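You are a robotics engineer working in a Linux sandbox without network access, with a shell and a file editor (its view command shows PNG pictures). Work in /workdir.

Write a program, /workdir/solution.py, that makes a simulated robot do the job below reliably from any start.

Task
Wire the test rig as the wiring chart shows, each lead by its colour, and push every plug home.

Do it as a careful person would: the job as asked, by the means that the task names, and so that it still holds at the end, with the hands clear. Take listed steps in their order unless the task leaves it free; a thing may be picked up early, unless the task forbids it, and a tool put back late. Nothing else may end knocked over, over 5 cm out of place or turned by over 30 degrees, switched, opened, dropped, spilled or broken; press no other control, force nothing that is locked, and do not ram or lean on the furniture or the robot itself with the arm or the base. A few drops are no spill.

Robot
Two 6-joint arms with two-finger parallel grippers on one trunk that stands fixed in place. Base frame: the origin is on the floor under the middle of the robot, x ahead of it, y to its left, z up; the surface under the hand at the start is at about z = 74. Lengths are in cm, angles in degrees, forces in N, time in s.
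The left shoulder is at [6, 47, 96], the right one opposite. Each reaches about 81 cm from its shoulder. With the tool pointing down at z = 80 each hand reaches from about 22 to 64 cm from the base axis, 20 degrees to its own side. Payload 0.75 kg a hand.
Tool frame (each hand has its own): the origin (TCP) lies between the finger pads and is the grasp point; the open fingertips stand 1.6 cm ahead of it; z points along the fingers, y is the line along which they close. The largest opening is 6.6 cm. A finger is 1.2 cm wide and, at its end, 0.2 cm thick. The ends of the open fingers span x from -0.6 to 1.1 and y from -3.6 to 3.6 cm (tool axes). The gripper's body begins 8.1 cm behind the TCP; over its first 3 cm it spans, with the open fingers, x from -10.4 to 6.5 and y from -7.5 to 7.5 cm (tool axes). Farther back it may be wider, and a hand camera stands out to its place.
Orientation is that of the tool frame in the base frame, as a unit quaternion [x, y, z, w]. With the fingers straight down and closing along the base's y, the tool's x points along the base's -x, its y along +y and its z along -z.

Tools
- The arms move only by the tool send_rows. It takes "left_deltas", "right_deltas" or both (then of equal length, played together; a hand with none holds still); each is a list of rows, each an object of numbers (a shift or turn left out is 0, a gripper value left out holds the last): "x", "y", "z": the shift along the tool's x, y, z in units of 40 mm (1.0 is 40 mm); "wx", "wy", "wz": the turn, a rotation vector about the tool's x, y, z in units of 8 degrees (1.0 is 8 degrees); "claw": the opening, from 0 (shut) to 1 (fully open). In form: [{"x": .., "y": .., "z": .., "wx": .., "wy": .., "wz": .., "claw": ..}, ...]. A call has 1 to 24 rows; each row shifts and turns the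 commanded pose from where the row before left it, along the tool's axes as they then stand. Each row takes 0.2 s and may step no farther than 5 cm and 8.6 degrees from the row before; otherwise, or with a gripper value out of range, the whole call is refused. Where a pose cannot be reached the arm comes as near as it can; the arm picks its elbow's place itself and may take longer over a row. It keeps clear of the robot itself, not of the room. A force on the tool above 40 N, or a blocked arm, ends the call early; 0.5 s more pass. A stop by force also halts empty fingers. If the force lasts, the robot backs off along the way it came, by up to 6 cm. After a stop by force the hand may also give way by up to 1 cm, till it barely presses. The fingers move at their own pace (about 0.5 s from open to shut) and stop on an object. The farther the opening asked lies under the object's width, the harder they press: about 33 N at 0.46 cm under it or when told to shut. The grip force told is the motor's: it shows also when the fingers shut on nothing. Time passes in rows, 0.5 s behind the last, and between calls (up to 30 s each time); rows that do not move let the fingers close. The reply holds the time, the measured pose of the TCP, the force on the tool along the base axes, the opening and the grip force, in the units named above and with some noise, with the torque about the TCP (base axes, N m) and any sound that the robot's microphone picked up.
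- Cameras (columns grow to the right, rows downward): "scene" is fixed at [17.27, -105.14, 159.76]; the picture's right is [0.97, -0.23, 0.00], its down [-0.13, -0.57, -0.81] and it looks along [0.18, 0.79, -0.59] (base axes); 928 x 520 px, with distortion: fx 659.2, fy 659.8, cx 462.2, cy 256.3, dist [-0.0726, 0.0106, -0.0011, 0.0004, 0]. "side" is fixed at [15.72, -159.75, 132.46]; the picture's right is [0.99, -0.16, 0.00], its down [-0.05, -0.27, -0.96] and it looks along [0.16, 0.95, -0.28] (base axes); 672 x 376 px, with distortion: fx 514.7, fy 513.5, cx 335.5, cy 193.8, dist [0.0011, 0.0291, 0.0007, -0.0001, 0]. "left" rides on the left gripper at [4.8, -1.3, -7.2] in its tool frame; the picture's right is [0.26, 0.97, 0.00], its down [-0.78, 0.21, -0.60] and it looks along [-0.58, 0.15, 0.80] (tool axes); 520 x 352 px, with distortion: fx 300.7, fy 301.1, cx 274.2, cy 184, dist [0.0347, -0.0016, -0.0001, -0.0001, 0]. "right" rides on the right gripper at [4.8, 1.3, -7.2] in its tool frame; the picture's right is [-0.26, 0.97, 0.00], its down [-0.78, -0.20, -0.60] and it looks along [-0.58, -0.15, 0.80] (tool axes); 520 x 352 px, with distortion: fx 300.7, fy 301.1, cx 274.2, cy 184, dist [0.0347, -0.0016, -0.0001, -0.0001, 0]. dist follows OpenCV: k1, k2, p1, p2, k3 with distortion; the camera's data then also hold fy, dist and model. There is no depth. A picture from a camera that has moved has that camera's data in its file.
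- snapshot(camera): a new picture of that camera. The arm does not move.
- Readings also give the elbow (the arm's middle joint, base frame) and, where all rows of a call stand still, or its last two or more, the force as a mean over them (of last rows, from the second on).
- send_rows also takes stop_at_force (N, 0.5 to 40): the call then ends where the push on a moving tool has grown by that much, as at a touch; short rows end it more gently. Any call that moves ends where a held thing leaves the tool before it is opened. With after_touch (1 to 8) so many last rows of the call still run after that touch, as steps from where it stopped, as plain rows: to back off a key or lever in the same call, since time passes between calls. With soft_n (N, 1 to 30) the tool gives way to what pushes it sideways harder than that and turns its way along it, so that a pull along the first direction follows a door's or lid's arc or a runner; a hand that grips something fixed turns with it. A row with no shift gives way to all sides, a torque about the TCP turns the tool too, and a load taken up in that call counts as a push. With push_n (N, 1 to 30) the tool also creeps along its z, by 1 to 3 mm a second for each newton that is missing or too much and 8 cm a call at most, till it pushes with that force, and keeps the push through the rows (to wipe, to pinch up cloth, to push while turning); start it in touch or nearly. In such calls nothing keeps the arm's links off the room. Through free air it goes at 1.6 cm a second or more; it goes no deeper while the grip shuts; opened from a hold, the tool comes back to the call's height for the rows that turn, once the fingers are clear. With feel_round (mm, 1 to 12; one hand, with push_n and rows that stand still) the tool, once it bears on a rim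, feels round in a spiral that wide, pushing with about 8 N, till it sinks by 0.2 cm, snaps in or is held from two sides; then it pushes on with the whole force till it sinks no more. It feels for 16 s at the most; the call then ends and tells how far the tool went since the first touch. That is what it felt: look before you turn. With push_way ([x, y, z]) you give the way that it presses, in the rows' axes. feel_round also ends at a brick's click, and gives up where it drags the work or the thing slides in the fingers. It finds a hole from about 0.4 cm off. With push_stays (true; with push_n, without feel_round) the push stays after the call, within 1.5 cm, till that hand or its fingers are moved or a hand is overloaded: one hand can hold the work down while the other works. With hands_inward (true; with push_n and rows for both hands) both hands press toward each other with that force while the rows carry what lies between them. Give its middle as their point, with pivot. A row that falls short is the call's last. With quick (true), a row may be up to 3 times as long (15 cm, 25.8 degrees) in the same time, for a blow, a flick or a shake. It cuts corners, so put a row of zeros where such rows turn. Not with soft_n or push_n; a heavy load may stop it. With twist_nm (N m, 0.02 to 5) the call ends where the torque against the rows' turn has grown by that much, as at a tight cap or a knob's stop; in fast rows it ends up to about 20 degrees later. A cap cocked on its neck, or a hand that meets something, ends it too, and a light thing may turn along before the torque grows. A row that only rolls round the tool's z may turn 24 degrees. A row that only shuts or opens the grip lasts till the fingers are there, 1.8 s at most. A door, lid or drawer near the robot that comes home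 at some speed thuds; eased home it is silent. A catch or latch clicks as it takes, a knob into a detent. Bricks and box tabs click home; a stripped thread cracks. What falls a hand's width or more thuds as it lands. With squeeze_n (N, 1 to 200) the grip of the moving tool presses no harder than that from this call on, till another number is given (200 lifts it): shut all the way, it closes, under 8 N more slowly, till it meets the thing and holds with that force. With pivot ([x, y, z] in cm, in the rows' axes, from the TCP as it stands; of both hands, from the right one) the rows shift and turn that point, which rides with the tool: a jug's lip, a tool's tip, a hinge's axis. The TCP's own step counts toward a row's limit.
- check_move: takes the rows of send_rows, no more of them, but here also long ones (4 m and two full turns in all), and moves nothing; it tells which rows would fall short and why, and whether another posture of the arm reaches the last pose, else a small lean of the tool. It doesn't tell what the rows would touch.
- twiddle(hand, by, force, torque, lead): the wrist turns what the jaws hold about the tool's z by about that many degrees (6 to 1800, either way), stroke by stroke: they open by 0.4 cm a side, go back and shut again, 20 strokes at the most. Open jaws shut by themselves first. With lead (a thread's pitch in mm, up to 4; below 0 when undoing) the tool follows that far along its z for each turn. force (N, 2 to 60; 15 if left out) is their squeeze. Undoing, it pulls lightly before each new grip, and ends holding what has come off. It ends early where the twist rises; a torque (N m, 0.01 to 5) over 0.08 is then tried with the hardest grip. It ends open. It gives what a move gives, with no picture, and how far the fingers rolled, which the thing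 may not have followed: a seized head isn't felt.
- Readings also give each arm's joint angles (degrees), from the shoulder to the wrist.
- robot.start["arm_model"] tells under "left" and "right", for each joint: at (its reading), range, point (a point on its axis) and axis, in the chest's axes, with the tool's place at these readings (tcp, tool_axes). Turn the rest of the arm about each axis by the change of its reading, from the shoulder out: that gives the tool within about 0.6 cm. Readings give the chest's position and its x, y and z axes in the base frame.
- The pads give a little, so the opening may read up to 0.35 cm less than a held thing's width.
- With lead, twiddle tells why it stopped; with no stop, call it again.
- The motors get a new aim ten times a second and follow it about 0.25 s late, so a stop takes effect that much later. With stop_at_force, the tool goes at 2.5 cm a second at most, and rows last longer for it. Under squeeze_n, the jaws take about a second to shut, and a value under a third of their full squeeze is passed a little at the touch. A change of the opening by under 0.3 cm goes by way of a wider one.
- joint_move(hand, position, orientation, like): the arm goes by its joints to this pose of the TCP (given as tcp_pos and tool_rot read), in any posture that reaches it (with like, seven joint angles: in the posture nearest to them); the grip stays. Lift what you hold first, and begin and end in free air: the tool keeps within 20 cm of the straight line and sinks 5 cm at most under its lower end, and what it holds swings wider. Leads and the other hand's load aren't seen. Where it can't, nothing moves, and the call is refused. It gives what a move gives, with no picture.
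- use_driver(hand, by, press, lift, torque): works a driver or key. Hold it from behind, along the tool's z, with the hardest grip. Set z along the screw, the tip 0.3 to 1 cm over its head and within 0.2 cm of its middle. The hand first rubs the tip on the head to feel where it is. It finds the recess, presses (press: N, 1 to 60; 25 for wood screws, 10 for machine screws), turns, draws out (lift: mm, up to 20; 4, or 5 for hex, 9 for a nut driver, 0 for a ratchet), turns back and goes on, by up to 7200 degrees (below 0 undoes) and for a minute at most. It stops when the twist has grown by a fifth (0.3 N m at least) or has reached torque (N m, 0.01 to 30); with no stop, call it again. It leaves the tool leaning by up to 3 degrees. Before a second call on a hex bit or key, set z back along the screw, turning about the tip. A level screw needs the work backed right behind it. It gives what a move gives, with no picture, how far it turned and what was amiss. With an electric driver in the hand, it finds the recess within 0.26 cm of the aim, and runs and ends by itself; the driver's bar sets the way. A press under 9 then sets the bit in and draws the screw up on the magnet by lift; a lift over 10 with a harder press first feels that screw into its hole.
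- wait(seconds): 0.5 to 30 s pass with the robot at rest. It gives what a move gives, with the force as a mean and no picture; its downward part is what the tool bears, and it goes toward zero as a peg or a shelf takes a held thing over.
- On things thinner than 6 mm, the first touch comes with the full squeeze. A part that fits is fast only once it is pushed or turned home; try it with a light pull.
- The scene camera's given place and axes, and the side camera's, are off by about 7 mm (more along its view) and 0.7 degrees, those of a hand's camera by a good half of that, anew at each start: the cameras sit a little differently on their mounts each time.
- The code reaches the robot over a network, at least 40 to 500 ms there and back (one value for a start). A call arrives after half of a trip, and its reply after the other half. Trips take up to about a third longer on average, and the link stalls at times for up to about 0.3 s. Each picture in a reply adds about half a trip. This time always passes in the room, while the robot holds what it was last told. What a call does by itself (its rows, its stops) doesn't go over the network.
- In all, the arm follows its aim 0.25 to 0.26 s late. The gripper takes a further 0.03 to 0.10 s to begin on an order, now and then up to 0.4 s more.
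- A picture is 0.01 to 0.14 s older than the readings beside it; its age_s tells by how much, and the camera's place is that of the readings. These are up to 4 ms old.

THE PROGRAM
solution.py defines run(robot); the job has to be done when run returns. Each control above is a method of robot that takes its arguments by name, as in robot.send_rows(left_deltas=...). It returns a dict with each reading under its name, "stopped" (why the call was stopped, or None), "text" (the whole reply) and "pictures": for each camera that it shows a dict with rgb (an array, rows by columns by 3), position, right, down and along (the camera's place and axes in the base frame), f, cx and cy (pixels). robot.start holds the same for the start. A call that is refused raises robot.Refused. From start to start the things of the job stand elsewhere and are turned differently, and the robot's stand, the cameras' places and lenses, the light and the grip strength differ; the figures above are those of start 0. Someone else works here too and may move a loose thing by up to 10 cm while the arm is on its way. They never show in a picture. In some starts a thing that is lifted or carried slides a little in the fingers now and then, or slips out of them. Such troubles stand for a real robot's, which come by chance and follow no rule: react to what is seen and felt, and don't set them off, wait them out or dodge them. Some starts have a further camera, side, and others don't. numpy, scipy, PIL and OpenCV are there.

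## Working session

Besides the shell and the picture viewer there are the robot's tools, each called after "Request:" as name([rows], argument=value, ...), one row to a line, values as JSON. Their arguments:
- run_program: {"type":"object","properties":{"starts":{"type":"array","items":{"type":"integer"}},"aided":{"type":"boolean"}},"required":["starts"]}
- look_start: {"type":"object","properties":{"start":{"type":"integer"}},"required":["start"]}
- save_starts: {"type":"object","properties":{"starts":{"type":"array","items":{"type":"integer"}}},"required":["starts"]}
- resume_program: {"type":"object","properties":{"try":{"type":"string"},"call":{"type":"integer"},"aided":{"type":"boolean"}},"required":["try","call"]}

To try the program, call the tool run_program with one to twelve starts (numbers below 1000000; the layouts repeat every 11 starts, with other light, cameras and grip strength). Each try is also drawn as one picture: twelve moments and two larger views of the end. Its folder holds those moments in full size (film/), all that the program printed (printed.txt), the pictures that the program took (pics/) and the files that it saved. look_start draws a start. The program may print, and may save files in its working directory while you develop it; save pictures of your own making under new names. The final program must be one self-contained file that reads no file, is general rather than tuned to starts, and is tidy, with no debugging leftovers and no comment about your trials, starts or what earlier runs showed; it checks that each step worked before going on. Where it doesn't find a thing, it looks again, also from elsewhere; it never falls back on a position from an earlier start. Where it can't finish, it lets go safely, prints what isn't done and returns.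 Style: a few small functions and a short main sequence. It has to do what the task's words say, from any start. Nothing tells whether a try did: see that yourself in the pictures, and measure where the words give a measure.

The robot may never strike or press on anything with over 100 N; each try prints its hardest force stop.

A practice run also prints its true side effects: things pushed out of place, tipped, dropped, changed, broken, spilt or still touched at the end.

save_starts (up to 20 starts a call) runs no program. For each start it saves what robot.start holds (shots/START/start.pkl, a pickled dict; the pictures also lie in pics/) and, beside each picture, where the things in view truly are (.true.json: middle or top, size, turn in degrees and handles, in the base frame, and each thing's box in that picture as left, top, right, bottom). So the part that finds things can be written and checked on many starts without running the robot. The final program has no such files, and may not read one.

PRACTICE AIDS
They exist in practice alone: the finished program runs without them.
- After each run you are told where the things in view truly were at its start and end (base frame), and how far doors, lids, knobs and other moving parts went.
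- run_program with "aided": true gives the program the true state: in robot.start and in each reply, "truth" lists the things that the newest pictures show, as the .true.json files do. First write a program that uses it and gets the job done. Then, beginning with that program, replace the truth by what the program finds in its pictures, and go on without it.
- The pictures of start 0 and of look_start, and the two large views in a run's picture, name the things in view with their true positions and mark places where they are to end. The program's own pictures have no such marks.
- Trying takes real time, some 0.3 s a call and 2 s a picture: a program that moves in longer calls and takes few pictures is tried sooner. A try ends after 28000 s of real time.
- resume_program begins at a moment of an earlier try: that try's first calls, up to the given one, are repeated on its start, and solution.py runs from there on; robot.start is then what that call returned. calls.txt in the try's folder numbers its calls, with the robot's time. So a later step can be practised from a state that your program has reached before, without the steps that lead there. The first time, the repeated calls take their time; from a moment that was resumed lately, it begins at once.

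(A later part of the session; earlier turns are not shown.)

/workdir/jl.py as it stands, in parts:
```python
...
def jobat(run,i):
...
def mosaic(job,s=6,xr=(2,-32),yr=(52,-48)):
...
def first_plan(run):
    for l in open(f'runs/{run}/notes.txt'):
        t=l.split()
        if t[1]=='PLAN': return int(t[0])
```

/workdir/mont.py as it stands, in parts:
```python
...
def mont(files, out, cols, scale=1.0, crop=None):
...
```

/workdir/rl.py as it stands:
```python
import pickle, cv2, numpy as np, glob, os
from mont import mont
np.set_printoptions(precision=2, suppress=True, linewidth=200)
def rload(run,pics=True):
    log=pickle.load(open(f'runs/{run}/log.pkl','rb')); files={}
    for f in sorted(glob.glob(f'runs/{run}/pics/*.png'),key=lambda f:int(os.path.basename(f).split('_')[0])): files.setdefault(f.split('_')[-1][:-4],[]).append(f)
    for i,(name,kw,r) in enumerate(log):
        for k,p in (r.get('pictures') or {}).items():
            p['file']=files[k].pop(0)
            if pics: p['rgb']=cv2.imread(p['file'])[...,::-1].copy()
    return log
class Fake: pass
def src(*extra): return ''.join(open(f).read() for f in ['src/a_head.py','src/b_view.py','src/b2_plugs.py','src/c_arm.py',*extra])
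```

```bash
cd /workdir && sed -n 400,761p src/d_job.py
```

```text
    for plug in job.plugs:
        socket, y = socket_for(job, plug), plug.pose[1, 3]
        rank = -2.0 if job.anchors(plug.colour) else regret[plug.colour]
        rank += sum(1.5 for twin in job.loose(plug.colour) if (y - twin.pose[1, 3]) * (socket.y - twin.pose[1, 3]) < 0)
        choices.append((rank + 0.01 * abs(socket.y - y) + job.setbacks[plug.colour], plug))
    best = (np.inf, None)
    for rank, plug in sorted(choices, key=lambda choice: choice[0]):
        plan = plan_for(job, plug, [plug.view]) if rank < best[0] else None
        if plan and rank + 0.6 * plan.cost + 0.3 * (plan.arm in job.parked) < best[0]:
            best = rank + 0.6 * plan.cost + 0.3 * (plan.arm in job.parked), plan
    note("regret", " ".join("%s%.1f" % (c[:2], r) for c, r in regret.items()))
    return best[1]


def clutter(job, plug, places):
    """How much of other leads there is around each of these places for a plug."""
    cells = grid(np.arange(-28, 0, 0.25), np.arange(-52, 54, 0.25), [0.4])
    shown = job.colours_at(cells)
    itself = [carry(plug.pose, (along, 0, 0)) for along in np.arange(-2, 2.6, 0.5)]
    for point in itself + [frame[:3, 3] for _, frame, _ in trace_cable(job, plug)]:
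        shown[COLOURS.index(plug.colour), np.linalg.norm(cells[:, :2] - point[:2], axis=1) < 1.0] = 0
    around = np.r_[grid(np.arange(-2.5, 3.1, 0.5), np.arange(-2.25, 2.3, 0.5), [0]), grid(np.arange(-6, -2.9, 0.5), (-0.5, 0.5), [0])]
    points = around @ places[:, :3, :3].transpose(0, 2, 1) + places[:, None, :3, 3]
    return sample(shown.max(0).reshape(112, -1).astype(np.float32), (points[..., 1::-1] + (52, 28)) * 4).mean(1)


def free_place(job, plan, start, reach):
    """A clear place within reach of start to lay a held lead's plug down, if possible one that leads on to its socket."""
    plug, grip = plan.plug, plan.grip
    x, y, yaw = grid(np.arange(-21, -5.9, 1.5), np.arange(-46, 48, 1.5), [*range(-80, 81, 20), heading(start)]).T
    places = np.array([shift(*spot[:2]) @ turn("z", spot[2]) for spot in zip(x, y, yaw)])
    held, tail = (((np.linalg.inv(start) @ places @ shift(along))[:, :2, 3] - (along, 0)) for along in (grip.along, grip.along - 10))
    moved = np.linalg.norm(held, axis=1)
    costs = 25 * clutter(job, plug, places) + 0.07 * moved + 0.3 * np.maximum(3 - moved, 0) + 0.025 * abs(y - plan.socket.y)
    costs += 0.03 * np.linalg.norm(tail, axis=1) + 0.08 * np.maximum(-tail[:, 0], 0) + 0.003 * abs(yaw)
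    best = (np.inf, start)
    for index in [index for index in np.argsort(costs) if moved[index] < reach][:600]:
        place, cost = places[index], costs[index]
        if cost > best[0]:
            break
        lifted = shift(z=lift_height(grip.along)) @ place @ shift(grip.along)
        if (all(distance(lifted, anchor) < CABLE_LENGTH - 5 + grip.along for anchor in job.anchors(plug.colour))
                and can_grasp(job, plan.arm, place, plug.kind, grip)):
            onward = all(direct_grip(job, shift(1.5, side) @ place, plan.socket, -0.4) for side in (-2, 2))
            best = min(best, (cost + 0.25 * reach * (not onward), place), key=lambda each: each[0])
    return best[1]


# ---------------------------------------------------------------- handling the plugs

def aimed(target, yaw, tilt, ahead):
    """The tool's pose that has a target at this place in the tool's frame."""
    return tool_pose(target, yaw, tilt) @ shift(*-np.array(ahead))


def look_down(job, arm, place, aside=0.0):
    """Looks at a plug's place and its cable from as steeply above as the arm can."""
    target = carry(place, (-3.5, 0, 0))
    outward = np.degrees(np.arctan2(*(target - arm.shoulder)[1::-1]))
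    stances = [aimed(target, yaw + aside, tilt, ahead) for tilt in (-10, 0, 10, 20, 30, 40)
               for ahead in ((-6, 0, 17), (-5, 0, 13)) for yaw in (0, outward)]
    job.go(arm, next((stance for stance in stances if arm.margin(stance) > 3), stances[-1]))
    job.fresh.append(job.look(arm))


def survey_plan(job, plan):
    """Looks from above until the best plan rests on a fresh and steep view; gives that plan, or None."""
    for _ in range(4):
        if not plan or (plan.plug.view in job.fresh and shows_well(plan.plug.view, plan.plug.pose[:3, 3])):
            return plan
        plug = plan.plug
        look_down(job, nearer_first(job, plug.pose[1, 3] + 5 * plan.arm.sign)[0], plug.pose, 20 * np.sin(7 * job.setbacks[plug.colour]))
        if not any(other.view is job.fresh[-1] and distance(other.pose, plug.pose) < 2.2 for other in job.loose(plug.colour)):
            job.forget(plug)
            job.setbacks[plug.colour] += 0.15
        plan = best_plan(job)
    return None


def look_close(job, plan):
    """Looks at a plug from where it will be gripped, which tells its height; gives the plan that follows, or None."""
    plug, stance = plan.plug, grasp_pose(plan.foot, plan.grip)
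    stance = pose(stance[:3, :3], plug.pose[:3, 3]) @ shift(1, 0, -7.4)
    job.go(plan.arm, shift(z=max(5.6 - stance[2, 3], 0)) @ stance)
    _, view = job.glance(plan.arm)
    found = plug_in_depth(view, plug)
    if found is None:
        job.fresh.clear()
        job.setbacks.update({plug.colour: 0.15, (plug.colour, 0): 0.8})
        return None
    job.forget(plug)
    job.plugs.append(plug._replace(pose=found))
    return plan_for(job, job.plugs[-1], [plug.view, view])


def pick(job, plan):
    """Grips a plug or its cable and draws it out from under other cables; gives the plug's pose in the tool's frame."""
    arm, plug, grip = plan.arm, plan.plug, plan.grip
    width = CABLE_WIDTH + 0.2 if on_cable(grip) else MAKES[plug.kind].width
    job.go(arm, grasp_pose(plan.foot, grip, HOVER), width + SPARE)
    job.disturb()
    for above in (2.4, 1.0, 0.0):
        arm.move(grasp_pose(plan.foot, grip, above), pace=0.8 if above else 0.4)
    short = arm.tool[2, 3] - grasp_pose(plan.foot, grip)[2, 3]
    note("down", arm.tool[:3, 3] - grasp_pose(plan.foot, grip)[:3, 3], arm.force)
    if short > 0.5:
        raise Mishap("a finger came down on something")
    if arm.force[2] > 9:
        arm.move(shift(z=0.08) @ arm.tool)
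    hold = usual_hold(plug.kind, grip)
    hold[[0, 2], 3] = np.linalg.solve(arm.tool, plug.pose)[[0, 2], 3]
    arm.grip(0)
    note("grip", arm.opening, width, arm.force)
    if arm.opening < 0.12:
        raise Mishap("the fingers shut on nothing")
    if on_cable(grip) and arm.opening > width + 0.2:
        raise Mishap("the fingers caught more than the cable")
    job.forget(plug)
    if on_cable(grip) or nose_covered(plug):
        back = plan.foot @ shift(-pull_back(min(grip.along, -2.5)))
        note("back")
        arm.move(grasp_pose(plan.foot, grip, 0.3), grasp_pose(back, grip, 0.8), pace=1.0)
    return hold


def holds_plug(arm, kind):
    return -0.23 < arm.opening - MAKES[kind].width < 0.05


def check_hold(job, arm, plug, hold):
    """Looks how the plug sits between the fingers now."""
    camera = arm.tool_in_camera()
    view = job.glance(arm)[0].without(camera, finger_solids(arm.opening, [-arm.sign])[:1], 2)
    found = held_plug(view, plug, camera @ hold)
    change = step_between(camera @ hold, found)
    note("hold", np.degrees(change[:3]), change[3:], arm.opening)
    return np.linalg.solve(camera, found)


def insert(arm, socket, hold, aside, above):
    """Leads a held plug's nose into a socket and pushes until it snaps home; tells whether it did.

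    It comes in from above and from the side away from the shoulder, so that no joint has to reverse.
    """
    nose, outward = MAKES[socket.kind].nose, np.sign(socket.y - arm.shoulder[1])

    def at(depth, out=0.0, up=0.0):
        return shift(y=aside + out * outward) @ seated(socket, nose - depth, above + up) @ np.linalg.inv(hold)

    for depth, out, up in ((-1.7, 0.55, 0.6), (-1.1, 0.3, 0.4), (-0.6, 0.12, 0.25), (-0.25, 0, 0.15)):
        arm.move(at(depth, out, up), pace=1.2)
    log = [arm.tool[:3, 3] - at(-0.25, 0, 0.15)[:3, 3]]
    arm.move(at(0, 0, 0.12), at(0.25), pace=0.15, push=3)
    for force in (6, 8, 10, 13, 17, 21):
        depth = (arm.tool @ hold)[0, 3] + BODY / 2 + nose
        log += [force, (arm.tool @ hold @ shift(BODY / 2 + nose))[:3, 3] - (0, socket.y, SOCKET_Z)]
        if force > 6 and depth < 0.025 * force:
            break
        arm.move(at(min(depth + 0.45, nose)), pace=0.2, push=force)
        if arm.heard("snap"):
            arm.move(at(nose))
            note("IN", (aside, above), *log)
            return True
    note("MISS", (aside, above), *log)
    arm.move(at(-2.4), pace=0.8)
    return False


def plug_in(job, plan, hold):
    """Brings a held plug to its socket and tries around the hole until it goes in; tells whether it did."""
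    arm, socket, colour = plan.arm, plan.socket, plan.plug.colour
    waiting = seated(socket, MAKES[socket.kind].nose + 3.0, 2.5)
    backdrop = -8 * np.sign(socket.y) if LOOKALIKES.get(colour) == socket.face else 0
    height = TRAVEL_HEIGHT if job.anchors(colour) else TRAVEL_HEIGHT + 4
    for tries in (((0, 0), (0, 0.15)), ((-0.2, 0), (0.2, 0)), ((0, -0.2), (0, 0.35)), ((-0.35, 0.1), (0.35, 0.1))):
        if not holds_plug(arm, socket.kind):
            return False
        arm.travel(shift(y=backdrop) @ waiting @ np.linalg.inv(hold), height)
        hold, height = check_hold(job, arm, plan.plug, hold), 0
        if not holds_plug(arm, socket.kind) or not can_insert(job, arm, socket, hold):
            return False
        if backdrop:
            arm.move(waiting @ np.linalg.inv(hold))
            job.glance(arm)
        if any(insert(arm, socket, hold, *offset) for offset in tries):
            return True
    return False


def let_go(arm):
    """Opens the fingers just enough and takes them out and away."""
    arm.grip(min(arm.opening + 1.4, FULL_OPENING))
    arm.move(arm.tool @ shift(z=-2.6), pace=1.5)
    arm.move(shift(-2.0, 0, 2.8) @ arm.tool, pace=1.5, claw=FULL_OPENING)


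def rolled_over(job, plan, place):
    """The tool's pose that tips a plug, held by the wrong faces, onto the next one at this place."""
    axis, way = shift(z=MAKES[plan.plug.kind].height / 2), (-1) ** job.setbacks["rolls"]
    job.setbacks["rolls"] += 1
    poses = [grasp_pose(place @ axis @ turn("x", way * roll) @ np.linalg.inv(axis), plan.grip, 1.1) for roll in (55, -55, 42, -42, 0)]
    return next((each for each in poses if fits(job, plan.arm, each, plan.arm.opening + 1.4)), poses[-1])


def lay_down(job, plan):
    """Lays a held lead's plug down in a clear place, not far off if another cable may come along; gives that place."""
    arm, grip, kind = plan.arm, plan.grip, plan.plug.kind
    held = arm.tool @ np.linalg.inv(grasp_pose(np.eye(4), grip))
    start, low = shift(*held[:2, 3]) @ turn("z", heading(held)), held[2, 3] < 2
    sure = plan.clean and not on_cable(grip) and arm.opening < MAKES[kind].width + 0.05
    place = free_place(job, plan, start, 60 if sure or not low else 9)
    note("lay", start[:2, 3], heading(start), place[:2, 3], heading(place))
    if on_cable(grip):
        height = lift_height(grip.along)
        arm.move(grasp_pose(start, grip, height), grasp_pose(place @ shift(-0.3 * grip.along), grip, height - 1), pace=1.5)
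    elif low and distance(start, place) < 9:
        arm.move(grasp_pose(start, grip, 1.0), grasp_pose(place, grip, 1.0), pace=1.2)
    else:
        arm.travel(grasp_pose(place, grip, 3))
    if not on_cable(grip) and not holds_plug(arm, kind) and (plan.clean or arm.opening < MAKES[kind].width):
        note("ROLL", arm.opening)
        tipped = rolled_over(job, plan, place)
        arm.move(shift(z=1) @ tipped, tipped, pace=1.2)
    else:
        arm.move(grasp_pose(place, grip, 0.7 if on_cable(grip) else 0.25), pace=1.2)
    let_go(arm)
    return place


def carry_out(job, plan):
    """Takes a plug to its socket, or else lays it down where the next try is easier."""
    note("DO", plan.arm.side, plan.grip, plan.clean, plan.direct, plan.cost, plan.plug.colour, plan.plug.pose[:3, 3], heading(plan.plug.pose), dip(plan.plug.pose))
    colour = plan.plug.colour
    hold = pick(job, plan)
    if plan.direct and plug_in(job, plan, hold):
        job.done.add(plan.socket)
        job.setbacks[colour] = job.setbacks[colour, 0] = 0
        let_go(plan.arm)
        job.look(plan.arm)
    else:
        job.last_seen[colour] = place = lay_down(job, plan)
        job.setbacks[colour, 0] *= 0.5 if on_cable(plan.grip) else 1
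        job.setbacks.update({colour: 0.3 if plan.direct else 0.1, (colour, round(plan.grip.along / 3)): 0.4})
        look_down(job, plan.arm, place)


def press_home(job, socket, gap):
    """Grips a plug that has worked loose in its socket and pushes it in again."""
    job.done.discard(socket)
    ways = [(arm, usual_hold(socket.kind, Grip(-0.4, tilt, False))) for tilt in TILTS for arm in nearer_first(job, socket.y)]
    arm, hold = next((way for way in ways if can_insert(job, way[0], socket, way[1])), ways[-1])
    tool = seated(socket, gap) @ np.linalg.inv(hold)
    job.go(arm, shift(-1, 0, HOVER) @ tool, MAKES[socket.kind].width + SPARE)
    job.disturb()
    for above in (1.2, 0):
        arm.move(shift(z=above) @ tool, pace=0.8)
    arm.grip(0)
    note("PRESS", socket.name, gap, arm.opening)
    if arm.opening > 0.8:
        job.done.add(socket)
        for force, share in ((6, 0.5), (10, 1), (14, 1), (0, 1)):
            arm.move(shift(share * gap + 0.015 * force) @ tool, pace=0.3, push=force)
    let_go(arm)
    job.look(arm)


def recover(job):
    """Puts down whatever the hands hold and gets them clear."""
    for arm in set(job.arms) - job.parked:
        for step in (put_down, let_go, job.look):
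            try:
                step(arm)
            except Mishap as mishap:
                print(f"Trouble with the {arm.side} hand: {mishap}")


def put_down(arm):
    tool = arm.tool
    if 0.12 < arm.opening < 2.4 and tool[2, 3] > 5.5 and arm.reply[arm.side + "_grip_force"] > 10:
        back = shift(min(-9 - tool[0, 3], 0)) @ tool
        arm.move(back, shift(z=2.6 - tool[2, 3]) @ back, pace=1.5)


def attempt(job, plan):
    """Gets on with one plug; after a mishap the hands are emptied and clear."""
    try:
        for look in (survey_plan, look_close):
            fresh = plan if look is look_close and on_cable(plan.grip) else look(job, plan)
            if not fresh:
                return
            plan = fresh
        carry_out(job, plan)
    except Mishap as mishap:
        print(f"Trouble with the {plan.plug.colour} lead: {mishap}")
        note("MISHAP", mishap)
        job.setbacks.update({plan.plug.colour: 0.3, (plan.plug.colour, round(plan.grip.along / 3)): 1.2})
        recover(job)


def wire_up(job):
    """Works through the plugs, looking for those that go missing, ever less choosily."""
    searches, missing = [(0, 0.42), (0, 0.42), (20, 0.35), (-20, 0.28), (10, 0.2)], len(job.unseen())
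    for step in range(40):
        if not job.open_sockets():
            return
        if job.plugs and len(job.unseen()) > missing:
            survey(job, 2)
        plan = best_plan(job)
        while not plan and searches:
            turned, job.least_quality = searches.pop(0)
            job.plugs = []
            survey(job, 12, turned)
            plan = best_plan(job)
        if not plan:
            return
        missing = len(job.unseen())
        note("PLAN", step, plan.plug.colour, plan.socket.name, np.round(plan.plug.pose[:2, 3]), "t", round(max(a.reply["time_s"] for a in job.arms)), round(time.process_time()))
        pops = sum(arm.pops for arm in job.arms)
        attempt(job, plan)
        if sum(arm.pops for arm in job.arms) > pops:
            note("POP")
            inspect(job)


def inspect(job):
    """Measures how each plug sits and presses home any that isn't seen to be so; tells whether all were."""
    for socket in SOCKETS:
        arm = nearer_first(job, socket.y + 0.1)[0]
        for aside, yaw in ((-2.2, 0), (0, 25), (0, -25)):
            if socket in job.done and socket not in job.gaps:
                job.go(arm, aimed((-1.5, socket.y + aside, SOCKET_Z), yaw, 14, (-4, 0, 10)))
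                job.look(arm)
    gaps = {socket: job.gaps.get(socket, 0.25) for socket in SOCKETS if socket in job.done}
    note("gaps", np.array(list(gaps.values())))
    loose = [socket for socket, gap in gaps.items() if gap > (0.3 if job.setbacks[socket] else 0.16)]
    for socket in loose:
        job.setbacks[socket] += 1
        try:
            press_home(job, socket, gaps[socket])
        except Mishap as mishap:
            print(f"Trouble at {socket.name}: {mishap}")
            recover(job)
    return not loose and not job.open_sockets()


def run(robot):
    job = Job(robot)
    try:
        for arm in job.arms:
            calibrate(job, arm)
        job.wiring = read_chart(job)
        for _ in range(4):
            wire_up(job)
            if inspect(job):
                break
    except Mishap as mishap:
        print("Stopped:", mishap)
    for arm in job.arms:
        job.park(arm)
    for socket in SOCKETS:
        if socket not in job.done:
            print("Not wired:", socket.name)
```

```bash
cd /workdir; cat jl.py; cat devnote.py devrec.py; cat replay.py; cat nt.sh; cat t8.py
```

```text
from vl import *
exec(open('src/d_job.py').read())
import time,functools
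@functools.lru_cache(60)
def gv(run,i): return getview(run,i)
@functools.lru_cache(4)
def startof(run):
    st=rload(run,False)[0][2]
    for p in st['pictures'].values(): p['rgb']=cv2.imread(p['file'])[...,::-1].copy()
    return st
def jobat(run,i):
    V=views(run); i=max(k for k in V if k<=i); d=V[i]
    r=Fake(); r.start=startof(run); job=Job(r); by={s.name:s for s in SOCKETS}
    job.wiring={by[n]:c for n,c in d['wiring'].items()}; job.done={by[n] for n in d['done']}; job.setbacks=Counter(d['setbacks'])
    job.views=[gv(run,k) for k in d['views']]; job.plugs=[Plug(c,k,p,q,gv(run,j)) for c,k,p,q,j in d['plugs']]
    for a,s in zip(job.arms,d['arms']): a.__dict__.update(s)
    job.parked={a for a in job.arms if a.side in d['parked']}; job.index=i
    return job

def mosaic(job,s=6,xr=(2,-32),yr=(52,-48)):
    ys,xs=np.meshgrid(np.arange(yr[0],yr[1],-1/s),np.arange(xr[0],xr[1],-1/s)); P=np.dstack([xs,ys,0.4+0*xs])
    im=np.zeros(P.shape,np.uint8); want=np.ones(xs.shape,bool)
    for v in job.views:
        m=want&shows_well(v,P); im[m]=sample(v.picture['rgb'],v.project(P[m]))[:,::-1]; want&=~m
    for v in job.views:
        m=want&v.sees(v.project(P)); im[m]=0.5*sample(v.picture['rgb'],v.project(P[m]))[:,::-1]; want&=~m
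    px=lambda p:(int((yr[0]-p[1])*s),int((xr[0]-p[0])*s))
    for k in SOCKETS: cv2.circle(im,px((0.8,k.y)),5,BGR[job.wiring[k]],-1 if k in job.done else 1)
    return im,px
BGR=dict(red=(0,0,255),orange=(0,140,255),yellow=(0,255,255),green=(0,200,0),blue=(255,80,0),purple=(255,0,160),white=(255,255,255))
def first_plan(run):
    for l in open(f'runs/{run}/notes.txt'):
        t=l.split()
        if t[1]=='PLAN': return int(t[0])

import time

NOTES=[]
def note(*a,quiet=False):
    def f(x):
        if isinstance(x,(float,np.floating)): return '%.2f'%x
        if isinstance(x,tuple): return '('+' '.join(map(f,x))+')'
        return str(x)
    if not quiet:
        n=len(REC.log)-1 if 'REC' in globals() else 0
        with open('notes.txt','a') as o: print(n,*map(f,a),file=o)
def extra(r):
    t=' | '.join(l for l in r['text'].split('\n') if not l.startswith(('time_s','left','right','chest','stopped')))
    return t.replace('the left tool went since the first touch','went').replace('the right tool went since the first touch','went')+' | '+str(r['stopped']).split('): ')[-1].split(';')[0]

# ---- dev recorder
import pickle as _pickle, traceback as _tb
np.set_printoptions(precision=2, suppress=True, linewidth=200)
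def _strip(r):
    r = dict(r)
    if r.get("pictures"):
        r["pictures"] = {k: {a: b for a, b in p.items() if a != "rgb"} for k, p in r["pictures"].items()}
    return r
class _Rec:
    def __init__(s, robot):
        s._r = robot; s.start = robot.start; s.Refused = robot.Refused; s.log = [("start", {}, _strip(robot.start))]
    def __getattr__(s, name):
        f = getattr(s._r, name)
        def call(**kw):
            try: r = f(**kw)
            except s.Refused as e:
                s.log.append((name, kw, {"refused": str(e)})); raise
            s.log.append((name, kw, _strip(r))); return r
        return call
_run = run
import builtins as _b
def run(robot):
    global REC
    REC = rec = _Rec(robot)
    try: _run(rec)
    except Exception: print(_tb.format_exc())
    finally: _pickle.dump(rec.log, open("log.pkl", "wb"))
"""python replay.py RUN... : replays the run's own program on its log; stores every glance and the job's state after it -> runs/RUN/views.pkl"""
import sys,pickle,os,re,io,contextlib
from rl import *
class Refused(Exception): pass
class Replay:
    Refused=Refused
    def __init__(s,log): s.log=log; s.i=0; s.start=log[0][2]
    def __getattr__(s,name):
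        def call(**kw):
            s.i+=1
            n,k,r=s.log[s.i]; assert n==name,(s.i,n,name)
            if 'refused' in r: raise Refused(r['refused'])
            if r.get('pictures'):
                r=dict(r,pictures={k:dict(p,rgb=cv2.imread(p['file'])[...,::-1].copy(),index=s.i) for k,p in r['pictures'].items()})
            return r
        return call
for run in sys.argv[1:]:
    run,_,lim=run.partition(':')
    log=rload(run,False)[:int(lim or 900)]; text=open(f'runs/{run}/solution.py').read().split('# ---- dev recorder')[0]
    for p in log[0][2]['pictures'].values(): p['rgb']=cv2.imread(p['file'])[...,::-1].copy()
    g={'__name__':'m'}; exec(text,g); g['note']=lambda *a,**k:None
    rp=Replay(log); out={}; look=g['Job'].look; glance=g['Job'].glance
    def state(job):
        return dict(done=[s.name for s in job.done],wiring={s.name:c for s,c in job.wiring.items()},setbacks={getattr(k,"name",k):v for k,v in job.setbacks.items()},views=[v.picture['index'] for v in job.views],
            plugs=[(p.colour,p.kind,p.pose,p.quality,p.view.picture['index']) for p in job.plugs],parked=[a.side for a in job.parked],
            arms=[dict(calibration=a.calibration,joints=a.joints,reported=a.reported,covariance=a.covariance,opening=a.opening) for a in job.arms])
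    def myglance(job,arm,*a,**k):
        pic,view=glance(job,arm,*a,**k)
        out[rp.i]=dict(pose=pic.pose,joints=pic.joints,opening=pic.opening,side=arm.side,tic=arm.tool_in_camera(),cal=arm.calibration,file=pic.picture['file'],lens={k:v for k,v in pic.picture.items() if k!='rgb'},kind='glance',**state(job))
        return pic,view
    def mylook(job,arm,*a,**k):
        v=look(job,arm,*a,**k); out[rp.i].update(state(job),kind='look'); return v
    g['Job'].look=mylook; g['Job'].glance=myglance
    try:
        with contextlib.redirect_stdout(io.StringIO()): g['run'](rp)
    except Exception as e: print('ended',repr(e))
    pickle.dump(out,open(f'runs/{run}/views.pkl','wb')); print(run,rp.i,len(log),len(out))
#!/bin/bash
# nt.sh RUN a b
awk -v a=${2:-0} -v b=${3:-99999} '$1>=a && $1<=b' runs/$1/notes.txt | grep -E "^[0-9]+ (DO|lay|MISHAP|MISS|ROLL|GONE|POP|PRESS|gaps|survey|back|grip) ?" | sed -e 's/False/F/g; s/True/T/g' | awk '{ if ($2=="grip") printf(" g%s",$3); else if ($2=="back") printf(" back"); else printf("\n%s", substr($0,1,130)) }'; echo
from jl import *
def blades(opening,lo,hi):
    out=[]
    for side in (1,-1):
        e=[finger_corners(opening,side,up) for up in (lo,hi)]
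        out.append([(a[0],b[1],a[2]) for pair in e for a in pair for b in pair])
    return out
res=[]
for s in range(11):
    run=f'020_start{s}'; V=views(run)
    for i,d in V.items():
        if d['opening']<2.3:
            v=getview(run,i,False)
            m=v.without(v.tic,blades(v.opening,1.7,5),0).clear==0
            m=cv2.erode(m.astype(np.uint8),np.ones((11,11),np.uint8))>0
            lit=(v.rgb.max(2)>75)&m
            col=(np.ptp(v.rgb,axis=2)>28)&m
            res.append((int(col.sum()),int(lit.sum()),s,i,v.picture['file'],m,col,lit))
print(len(res)); print([r[:2] for r in sorted(res,key=lambda r:-r[0]-r[1])[:40]])
ims=[]
for r in sorted(res,key=lambda r:-r[0]-r[1])[:20]:
    im=cv2.imread(r[4]); c,_=cv2.findContours(r[5].astype(np.uint8),cv2.RETR_LIST,cv2.CHAIN_APPROX_NONE); cv2.drawContours(im,c,-1,(0,255,0),1)
    cv2.putText(im,'%d:%d %d %d'%(r[2],r[3],r[0],r[1]),(5,22),0,.8,(0,255,255),2); ims.append(im)
mont(ims,'v/a.png',5,.6)
```

```bash
cd /workdir && for s in 0 1 2 3 4 5 6 7 8 9 10; do echo -n "$s: "; grep " PLAN " runs/020_start$s/notes.txt | awk '{n++; t=$(NF-1); c=$NF} END{print n, "plans, t", t, "cpu", c}'; done; cat t6.py; cat vl.py; cat mont.py; cat mx.py
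```

```text
0: 18 plans, t 584 cpu 60
1: 37 plans, t 946 cpu 95
2: 37 plans, t 1176 cpu 135
3: 18 plans, t 770 cpu 56
4: 26 plans, t 779 cpu 86
5: 33 plans, t 888 cpu 78
6: 21 plans, t 716 cpu 64
7: 160 plans, t 6631 cpu 696
8: 28 plans, t 968 cpu 95
9: 23 plans, t 713 cpu 68
10: 160 plans, t 3715 cpu 613
from jl import *
import sys
ims=[]
cases=[('018_start0',62),('018_start0',173),('018_start0',262),('018_start0',353),('018_start0',406),('018_start0',421),('018_start0',487),('018_start3',85),('018_start3',433),('018_start3',378),('018_start1',255),('018_start1',290),('018_start1',104),('018_start2',349),('018_start2',463),('018_start2',441)]
for run,i in cases:
    job=jobat(run,i); t=time.time(); plan=best_plan(job); t1=time.time()-t; p=plan.plug; lines=[]
    txt=f'{p.colour} {plan.grip.along:.1f} {"clean" if plan.clean else ""} {"direct" if plan.direct else ""} {"back" if nose_covered(p) else ""} {plan.cost:.1f}'
    if not plan.direct:
        start=plan.foot@shift(-pull_back(min(plan.grip.along,-2.5))*(on_cable(plan.grip) or nose_covered(p)))
        pl=free_place(job,plan,start,60 if plan.clean and not on_cable(plan.grip) else 9); lines=[carry(pl,[(x,0,0.5) for x in np.arange(-4,2.5,.5)])]
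    print(run,i,txt,round(t1,1),round(time.time()-t-t1,1))
    ims.append(draw(p.view,[p],lines,txt))
mont(ims,'v/a.png',4,.77)
from rl import *
def note(*a,**k): pass
exec(src())
KIND=dict(orange='dc',red='dc',blue='net',white='usb',purple='usb',green='net',yellow='jack')
_c={}
def views(run):
    if run not in _c: _c[run]=pickle.load(open(f'runs/{run}/views.pkl','rb'))
    return _c[run]
def hull(kind): return np.r_[body_corners(kind), [(-BODY / 2 - RELIEF, y, z) for y in (-0.3, 0.3) for z in (-0.3, 0.3)]]
def getview(run,i,hide=True):
    V=views(run); i=max(k for k in V if k<=i); d=V[i]
    pic=dict(d['lens']); pic['rgb']=cv2.imread(d['file'])[...,::-1].copy()
    v=View(pic,d['joints'],d['opening']); v.pose=d['pose']; v.index=i; v.tic=d['tic']; v.side=d['side']
    w=v.without(d['tic'],finger_solids(v.opening)); v.maps=w.maps=colour_maps(w)
    v.done=w.done=[s for s in SOCKETS if s.name in d['done']]
    if not hide: return v
    return w.without(np.linalg.inv(v.pose),[carry(seated(s),hull(s.kind)) for s in w.done])
def draw(v,plugs=(),lines=(),text='',z=1):
    im=cv2.resize(v.picture['rgb'][...,::-1],None,fx=z,fy=z,interpolation=cv2.INTER_CUBIC); tx=[]
    for p in plugs:
        f=np.linalg.solve(v.pose,p.pose); px=(v.pixels(f,plug_outline(f,p.kind).points)+.5)*z
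        for x,y in px: cv2.circle(im,(int(x),int(y)),1 if z>1 else 0,(0,255,0) if p.colour!='green' else (255,0,255),-1)
        tx.append((px.mean(0),'%.2f'%p.quality))
    for L in lines:
        for x,y in (v.project(L)+.5)*z: cv2.circle(im,(int(x),int(y)),2,(255,255,0),-1)
    im=im[::-1,::-1].copy(); H,W=im.shape[:2]
    for (x,y),t in tx: cv2.putText(im,t,(int(W-x+12),int(H-y-14)),0,.45,(0,255,255),1)
    cv2.putText(im,f'{v.index} {text}',(5,18),0,.6,(0,255,255),2); return im
import sys, cv2, numpy as np
def mont(files, out, cols, scale=1.0, crop=None):
    ims=[]
    for f in files:
        im=cv2.imread(f) if isinstance(f,str) else f
        if crop: im=im[crop[1]:crop[3],crop[0]:crop[2]]
        im=cv2.resize(im,None,fx=scale,fy=scale,interpolation=cv2.INTER_CUBIC if scale>1 else cv2.INTER_AREA)
        ims.append(im)
    h=max(i.shape[0] for i in ims); w=max(i.shape[1] for i in ims)
    rows=(len(ims)+cols-1)//cols
    o=np.zeros((rows*h,cols*w,3),np.uint8)
    for k,i in enumerate(ims):
        o[k//cols*h:k//cols*h+i.shape[0],k%cols*w:k%cols*w+i.shape[1]]=i
    cv2.imwrite(out,o)
"""python mx.py cols scale RUN:idx ... -> v/a.png ; idx = the last snapshot at or before that call"""
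import sys
from rl import *
cols=int(sys.argv[1]); sc=float(sys.argv[2]); ims=[]; logs={}
for a in sys.argv[3:]:
    run,ii=a.split(':')
    if run not in logs: logs[run]=rload(run,False)
    log=logs[run]
    for i in map(int,ii.split(',')):
        while log[i][0]!='snapshot': i-=1
        p=list(log[i][2]['pictures'].values())[0]
        im=cv2.imread(p['file']); im=cv2.resize(im,None,fx=sc,fy=sc,interpolation=cv2.INTER_AREA)
        cv2.putText(im,f'{run[-2:].lstrip("t")}:{i}',(4,16),0,0.55,(0,255,255),2); ims.append(im)
h,w=ims[0].shape[:2]; ims=[cv2.resize(i,(w,h)) for i in ims]
while len(ims)%cols: ims.append(0*ims[0])
cv2.imwrite('v/a.png',np.vstack([np.hstack(ims[i:i+cols]) for i in range(0,len(ims),cols)]))
```

```bash
cd /workdir && cat > t9.py <<'E'
from jl import *
import sys
ims=[]
for s in map(int,sys.argv[1:]):
    run=f'020_start{s}'; job=jobat(run,first_plan(run))
    im,px=mosaic(job,8,(2,-30),(50,-46))
    cv2.putText(im,str(s),(5,40),0,1,(0,0,0),2); ims.append(im)
mont(ims,'v/a.png',2,1)
E
python t9.py 0 1 2 3 4 5 6 7 8 9 10
```

```text
(no output)
```

View /workdir/v/a.png

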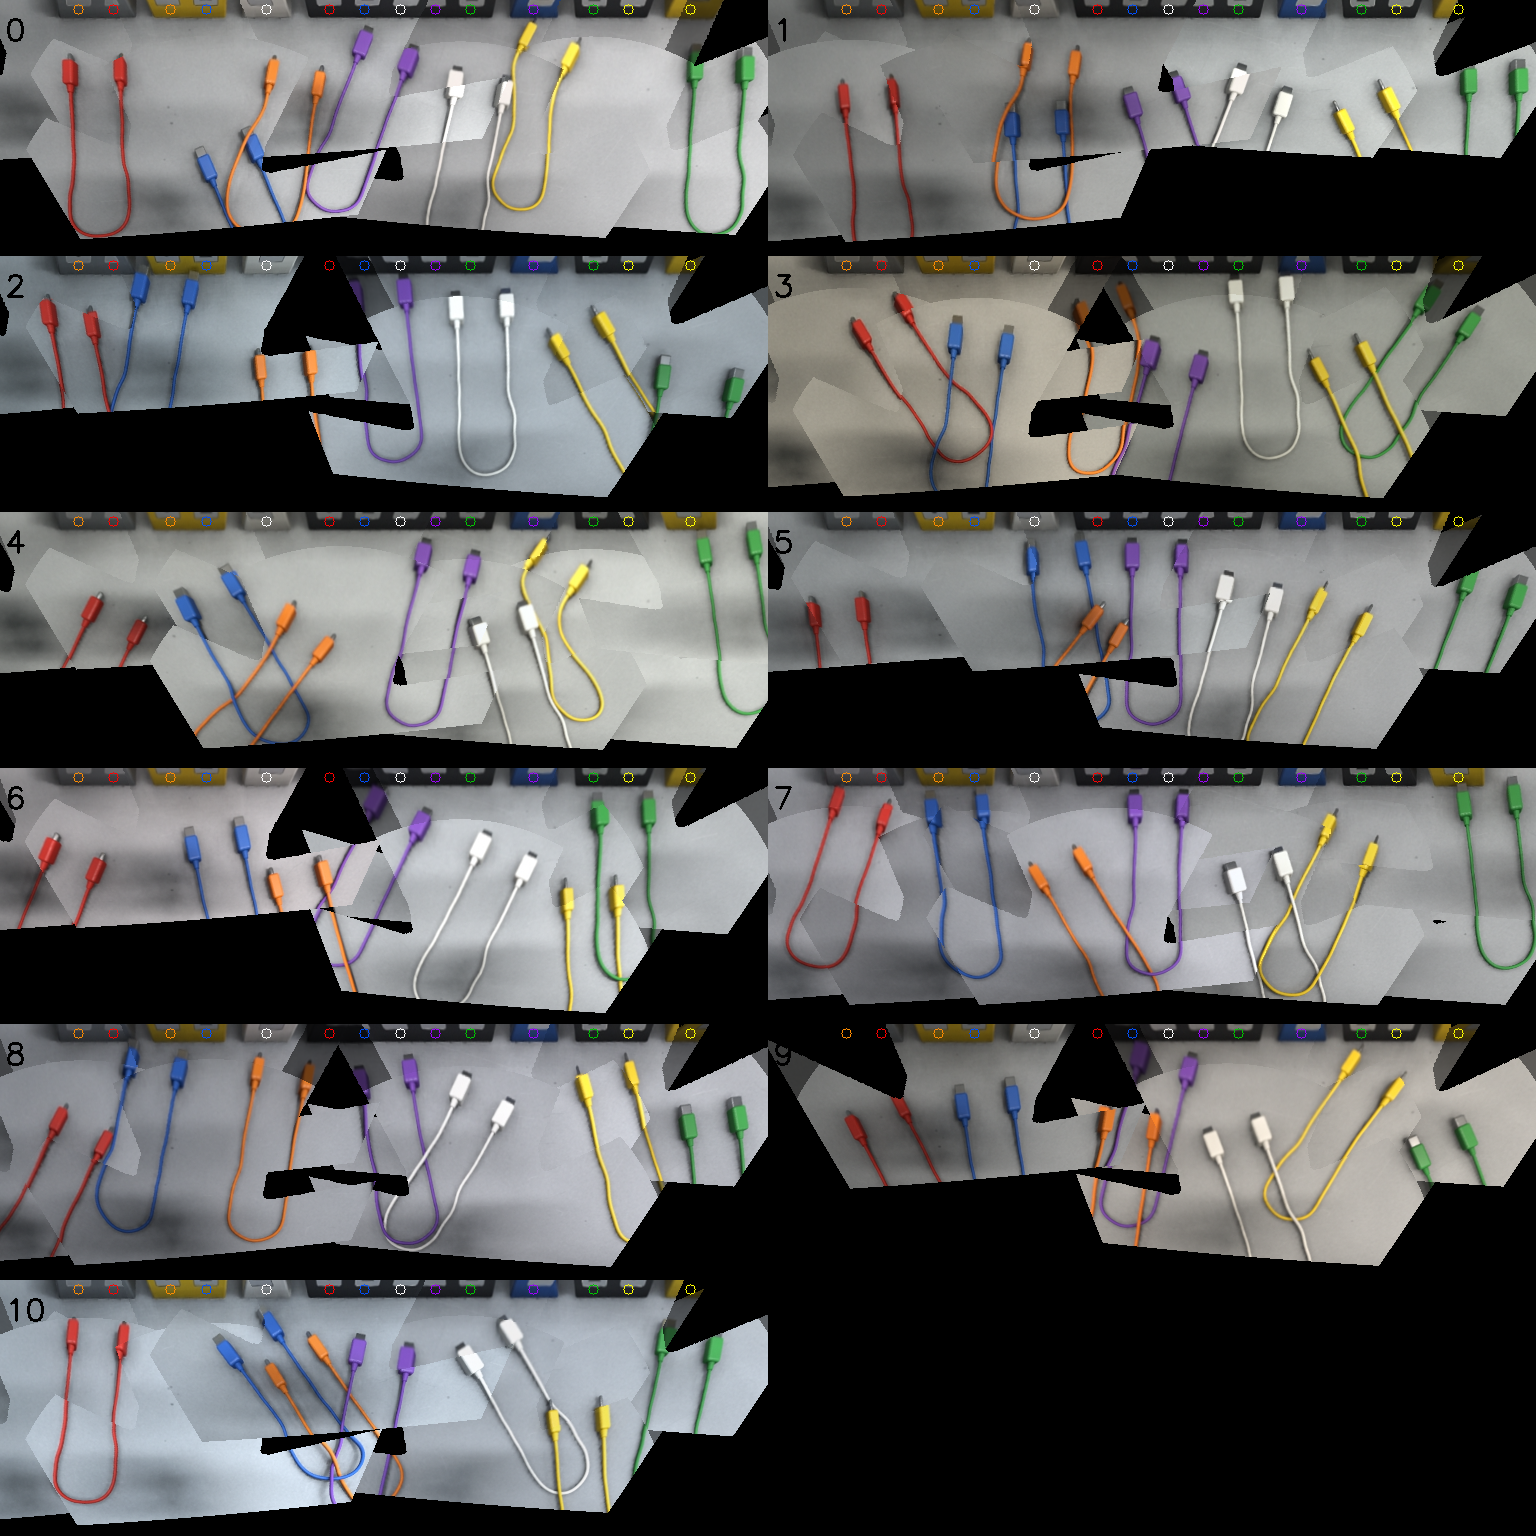

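```bash
cd /workdir && cat > od.py <<'E'
"""python od.py RUNPREFIX starts... : one line a start: sequence of actions"""
import sys,re,os,glob
for run in sorted(glob.glob(f'runs/{sys.argv[1]}_start*'),key=lambda r:int(r.split('start')[1])):
    s=run.split('start')[1]
    if sys.argv[2:] and s not in sys.argv[2:]: continue
    out=[];t=0
    for l in open(run+'/notes.txt'):
        w=l.split()
        if len(w)<2: continue
        if w[1]=='PLAN': t=w[-2]
        if w[1]=='DO':
            m=re.search(r'along=(?:np.float64\()?([-\d.]+)\)?, tilt=(\d+)',l) or re.search(r'\(([-\d.]+) (\d+)',l); al=float(m.group(1))
            col=re.search(r'(red|orange|yellow|green|blue|purple|white) \[\s*([-\d.]+)\s+([-\d.]+)',l)
            out.append(f' {w[0]}:{col.group(1)[:2]}({float(col.group(2)):.0f},{float(col.group(3)):.0f})'+(f'c{-al:.0f}' if al<-1.4 else ''))
        elif w[1] in('IN','MISS','lay','ROLL','MISHAP','POP','GONE','PRESS'):
            out.append({'IN':'+','MISS':'m','lay':'L','ROLL':'R','MISHAP':'!','POP':' POP','GONE':' GONE','PRESS':' PRESS'}[w[1]])
    print(s,f'[{t}s]',''.join(out)[:int(os.environ.get('W',620))])
E
python od.py 020
```

```text
0 [584s]  41:re(-7,41)+ 64:re(-7,35)+ 92:ye(-5,-21)+ 118:ye(-3,-17)m+ 150:or(-8,16)+ 174:or(-8,11)+ 199:wh(-9,-7)+ 226:wh(-10,-12)m+ 258:pu(-6,-1)L 273:pu(-10,-3)+ 302:gr(-7,-43)+ 324:gr(-7,-36)c7L 339:gr(-6,-27)+ 365:bl(-17,21)+ 389:bl(-15,17)+ 414:pu(-3,4)c9L 429:pu(-6,-3)+ PRESS
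1 [946s]  39:re(-10,41)+ 62:re(-10,34)+ 88:ye(-10,-27)+ 115:ye(-13,-22)L 131:ye(-6,-27)+ 156:or(-5,18)+ 179:or(-6,11)+ 204:wh(-8,-9)+ 231:wh(-11,-14)L 247:wh(-15,-14)+ 272:pu(-9,3)! 284:pu(-10,3)+ 308:pu(-12,5)L 328:pu(-8,-1)L 342:pu(-9,-2)L 358:pu(-11,2)! 373:pu(-10,2)L 392:bl(-13,15)+ 417:bl(-14,19)L 431:bl(-13,19)+ 456:pu(-11,1)+ 480:gr(-8,-44)+ 510:gr(-8,-36)LR 533:gr(-11,-39)LR 553:gr(-14,-41)c8L 571:gr(-16,-19)c3L 586:gr(-17,-19)m! 611:gr(-1,-8)c5! 622:gr(-1,-8)c4! PRESS 683:gr(-1,-9)c9! 712:gr(-1,-9)c5!
2 [1176s]  35:or(-12,18)+ 58:or(-11,12)L 78:or(-11,15)+ 101:wh(-5,-7)L 116:wh(-8,-9)+ 142:wh(-5,-12)L 158:wh(-11,-11)+ 182:gr(-13,-33)+ 207:gr(-14,-40)+ 230:ye(-7,-25)+ 256:ye(-10,-20)L 272:ye(-10,-25)+ 296:pu(-3,6)L 317:pu(-3,-1)! 331:pu(-6,-2)mmLR POP GONE PRESS 393:pu(-9,-3)c3L 409:wh(-6,-7)c7! 423:pu(-11,3)+ 446:wh(-8,-5)L 460:pu(-12,-9)+ 486:wh(-17,-2)! 501:bl(-2,32)c3L 517:bl(-6,35)+ 541:bl(-4,26)! 551:bl(-4,26)c9L 566:bl(-10,15)L 581:bl(-13,17)+ 605:re(-6,42)+ 628:re(-6,35)+ POP GONE PRESS 696:wh(-18,-2)L 710:wh(-15,-3)L 725:wh(-13,0)L 741:wh(-15,1)mmL 779:wh(-20,-6)LR 793:wh(-20,-0)+ 842:re(-1,20)c13! PRESS
3 [770s]  39:re(-8,38)+ 62:re(-5,33)+ 86:or(-6,11)+ 109:or(-6,13)+ 131:bl(-9,26)+ 155:bl(-10,20)+ 181:wh(-3,-8)+ 208:wh(-3,-14)! 222:wh(-3,-14)m+ 258:gr(-4,-32)+ 283:gr(-7,-37)+ 310:pu(-12,-4)L 327:pu(-12,-1)+ 354:pu(-10,2)L 369:pu(-13,-0)+ 392:ye(-12,-18)c8L 407:ye(-15,-28)+ 432:ye(-13,-17)+ PRESS
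4 [779s]  44:ye(-7,-22)+ 71:ye(-5,-20)+ 97:re(-10,38)+ 122:re(-13,33)L 138:re(-12,5)+ 163:or(-15,10)+ 186:or(-11,15)L 203:or(-5,46)+ 228:pu(-4,-3)+ 253:pu(-5,-9)m+ 286:wh(-13,-10)c9L 309:bl(-7,21)+ 333:bl(-4,30)L 347:bl(-6,29)L 360:bl(-7,28)c3L 375:bl(-6,24)+ 400:gr(-2,-44)L 416:gr(-8,-25)+ 471:wh(-18,-7)L 494:wh(-11,-2)+ 529:wh(-11,-15)! 550:wh(-8,-17)+ 582:gr(-15,-12)LR 596:gr(-16,-15)+ PRESS
5 [888s]  38:ye(-12,-24)+ 65:ye(-8,-18)L 81:ye(-12,-24)+ 105:re(-10,38)+ 128:re(-11,41)+ 151:or(-11,9)L 168:or(-14,47)+ 191:or(-14,8)+ 217:wh(-8,-7)+ 245:wh(-11,-11)+ 271:pu(-4,-2)L 285:pu(-6,-3)+ 308:pu(-3,4)c9L 324:pu(-5,-7)m+ 358:bl(-4,17)L POP GONE PRESS 407:wh(-6,25)+ 432:bl(-9,23)+ 456:bl(-4,10)L 470:bl(-9,8)+ 497:gr(-9,-43)+ 539:gr(-6,-36)c5L 555:gr(-6,-34)LR 567:gr(-7,-33)c11L 592:gr(-10,-27)c3! 605:gr(-9,-28)+
6 [716s]  35:or(-13,16)+ 58:or(-11,11)+ 82:ye(-14,-27)+ 109:ye(-13,-19)m+ 144:wh(-8,-10)+ 174:wh(-11,-15)L 190:wh(-14,-12)m+ 222:gr(-3,-24)+ 245:gr(-3,-31)c12L! 262:gr(-3,-34)+ 288:pu(-5,-3)L 302:pu(-8,-3)L 317:pu(-11,-4)+ 341:pu(-2,2)c6L 356:pu(-9,-6)m+ 391:bl(-8,26)+ 418:bl(-7,20)+ 442:re(-8,44)+ 467:re(-9,37)+ POP GONE PRESS PRESS 532:re(-6,29)L 550:re(-9,39)+
7 [6631s]  49:re(-2,41)+ 72:re(-6,35)L! POP GONE 95:ye(-9,-25)+ 120:ye(-6,-20)+ 153:or(-12,16)+ 180:or(-5,11)mm+ 238:wh(-12,-9)mmmmmmmmL 322:pu(-13,9)L 337:wh(-5,3)mmmmm! 394:pu(-2,14)c3L 415:pu(-7,15)L 440:re(-4,-7)c8L 455:re(-11,23)c6L 470:re(-7,16)L 489:bl(-3,24)mmmm+ 551:bl(-4,19)mmmm! 616:bl(-3,4)mmm! 668:bl(-2,5)+ POP 699:gr(-2,-43)+ 733:pu(-21,5)L 751:re(-11,-5)c14! 772:wh(-3,0)+ 798:pu(-12,7)mmL 836:re(-11,-9)L 856:pu(-11,-6)LR 871:pu(-17,-3)+ 897:pu(-15,23)LR 911:pu(-15,23)LR! 930:pu(-15,22)LR 944:pu(-15,22)LR! POP GONE 976:or(-2,28)+ 1004:pu(-10,21)L 1025:pu(-12,21)L POP GONE PRESS PRESS 1080:or(-2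,37)+ 1107:pu(-
8 [968s]  39:or(-4,18)+ 63:or(-5,12)+ 89:wh(-6,-8)+ 118:wh(-9,-13)+ 147:gr(-11,-36)+ 171:gr(-9,-40)+ 196:ye(-4,-29)+ 222:ye(-6,-23)+ 247:pu(-6,5)L 264:pu(-7,-4)mm+ 307:bl(-3,34)+ 334:bl(-4,27)! 348:bl(-4,27)! POP PRESS PRESS 404:or(-3,29)c3L 423:or(-14,20)+ 446:bl(-4,27)c9L 465:bl(-11,16)+ 493:re(-10,43)+ 523:re(-8,33)c12L 544:re(-11,32)c8L POP GONE 583:re(-8,37)+ 613:re(-14,35)LR 628:re(-17,38)+ 673:pu(-4,0)L 688:pu(-8,3)+
9 [713s]  33:re(-11,39)+ 58:re(-8,33)+ 82:ye(-6,-28)+ 109:ye(-3,-23)+ 136:or(-10,8)+ 160:or(-11,4)+ 185:wh(-13,-6)L 200:wh(-16,-2)+ 227:wh(-11,-10)L 243:wh(-6,-6)+ 267:bl(-8,26)+ 292:bl(-8,19)+ 314:pu(-4,-3)c3L 330:pu(-14,-8)+ 355:gr(-15,-31)c9L 368:gr(-19,-31)c4L 383:gr(-21,-22)m+ 414:gr(-13,-36)+ 452:pu(-2,3)c8L 467:pu(-7,-4)L 483:pu(-12,-4)L 499:pu(-12,-4)+
10 [3715s]  41:re(-5,41)+ 65:re(-6,35)LR POP GONE 84:or(-10,15)+ 106:or(-6,9)L 120:or(-10,24)c4L 135:or(-12,33)+ 158:wh(-8,-8)L 173:wh(-13,-7)L 192:wh(-21,1)+ 219:wh(-5,-13)L 240:wh(-7,-10)+ 265:gr(-6,-33)+ 288:gr(-7,-38)+ 312:ye(-15,-25)+ 339:ye(-16,2)L 355:ye(-3,-31)m+ 388:pu(-13,10)c5L 403:pu(-13,10)L 417:pu(-14,10)L 431:pu(-15,8)L 443:pu(-19,12)c3L 458:pu(-21,11)L 475:pu(-20,12)L 490:pu(-20,12)c8L 505:pu(-22,17)L 520:pu(-11,8)+ 544:pu(-6,23)! 556:pu(-6,23)! 570:pu(-6,23)! 584:pu(-6,23)LR 598:pu(-8,15)LR! 615:re(-5,39)LR POP GONE PRESS 666:or(-2,39)L 680:or(-10,40)c5L 695:or(-11,33)m+ 725:re(-7,58)+ 748:re(-6,32)! 758:re
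```

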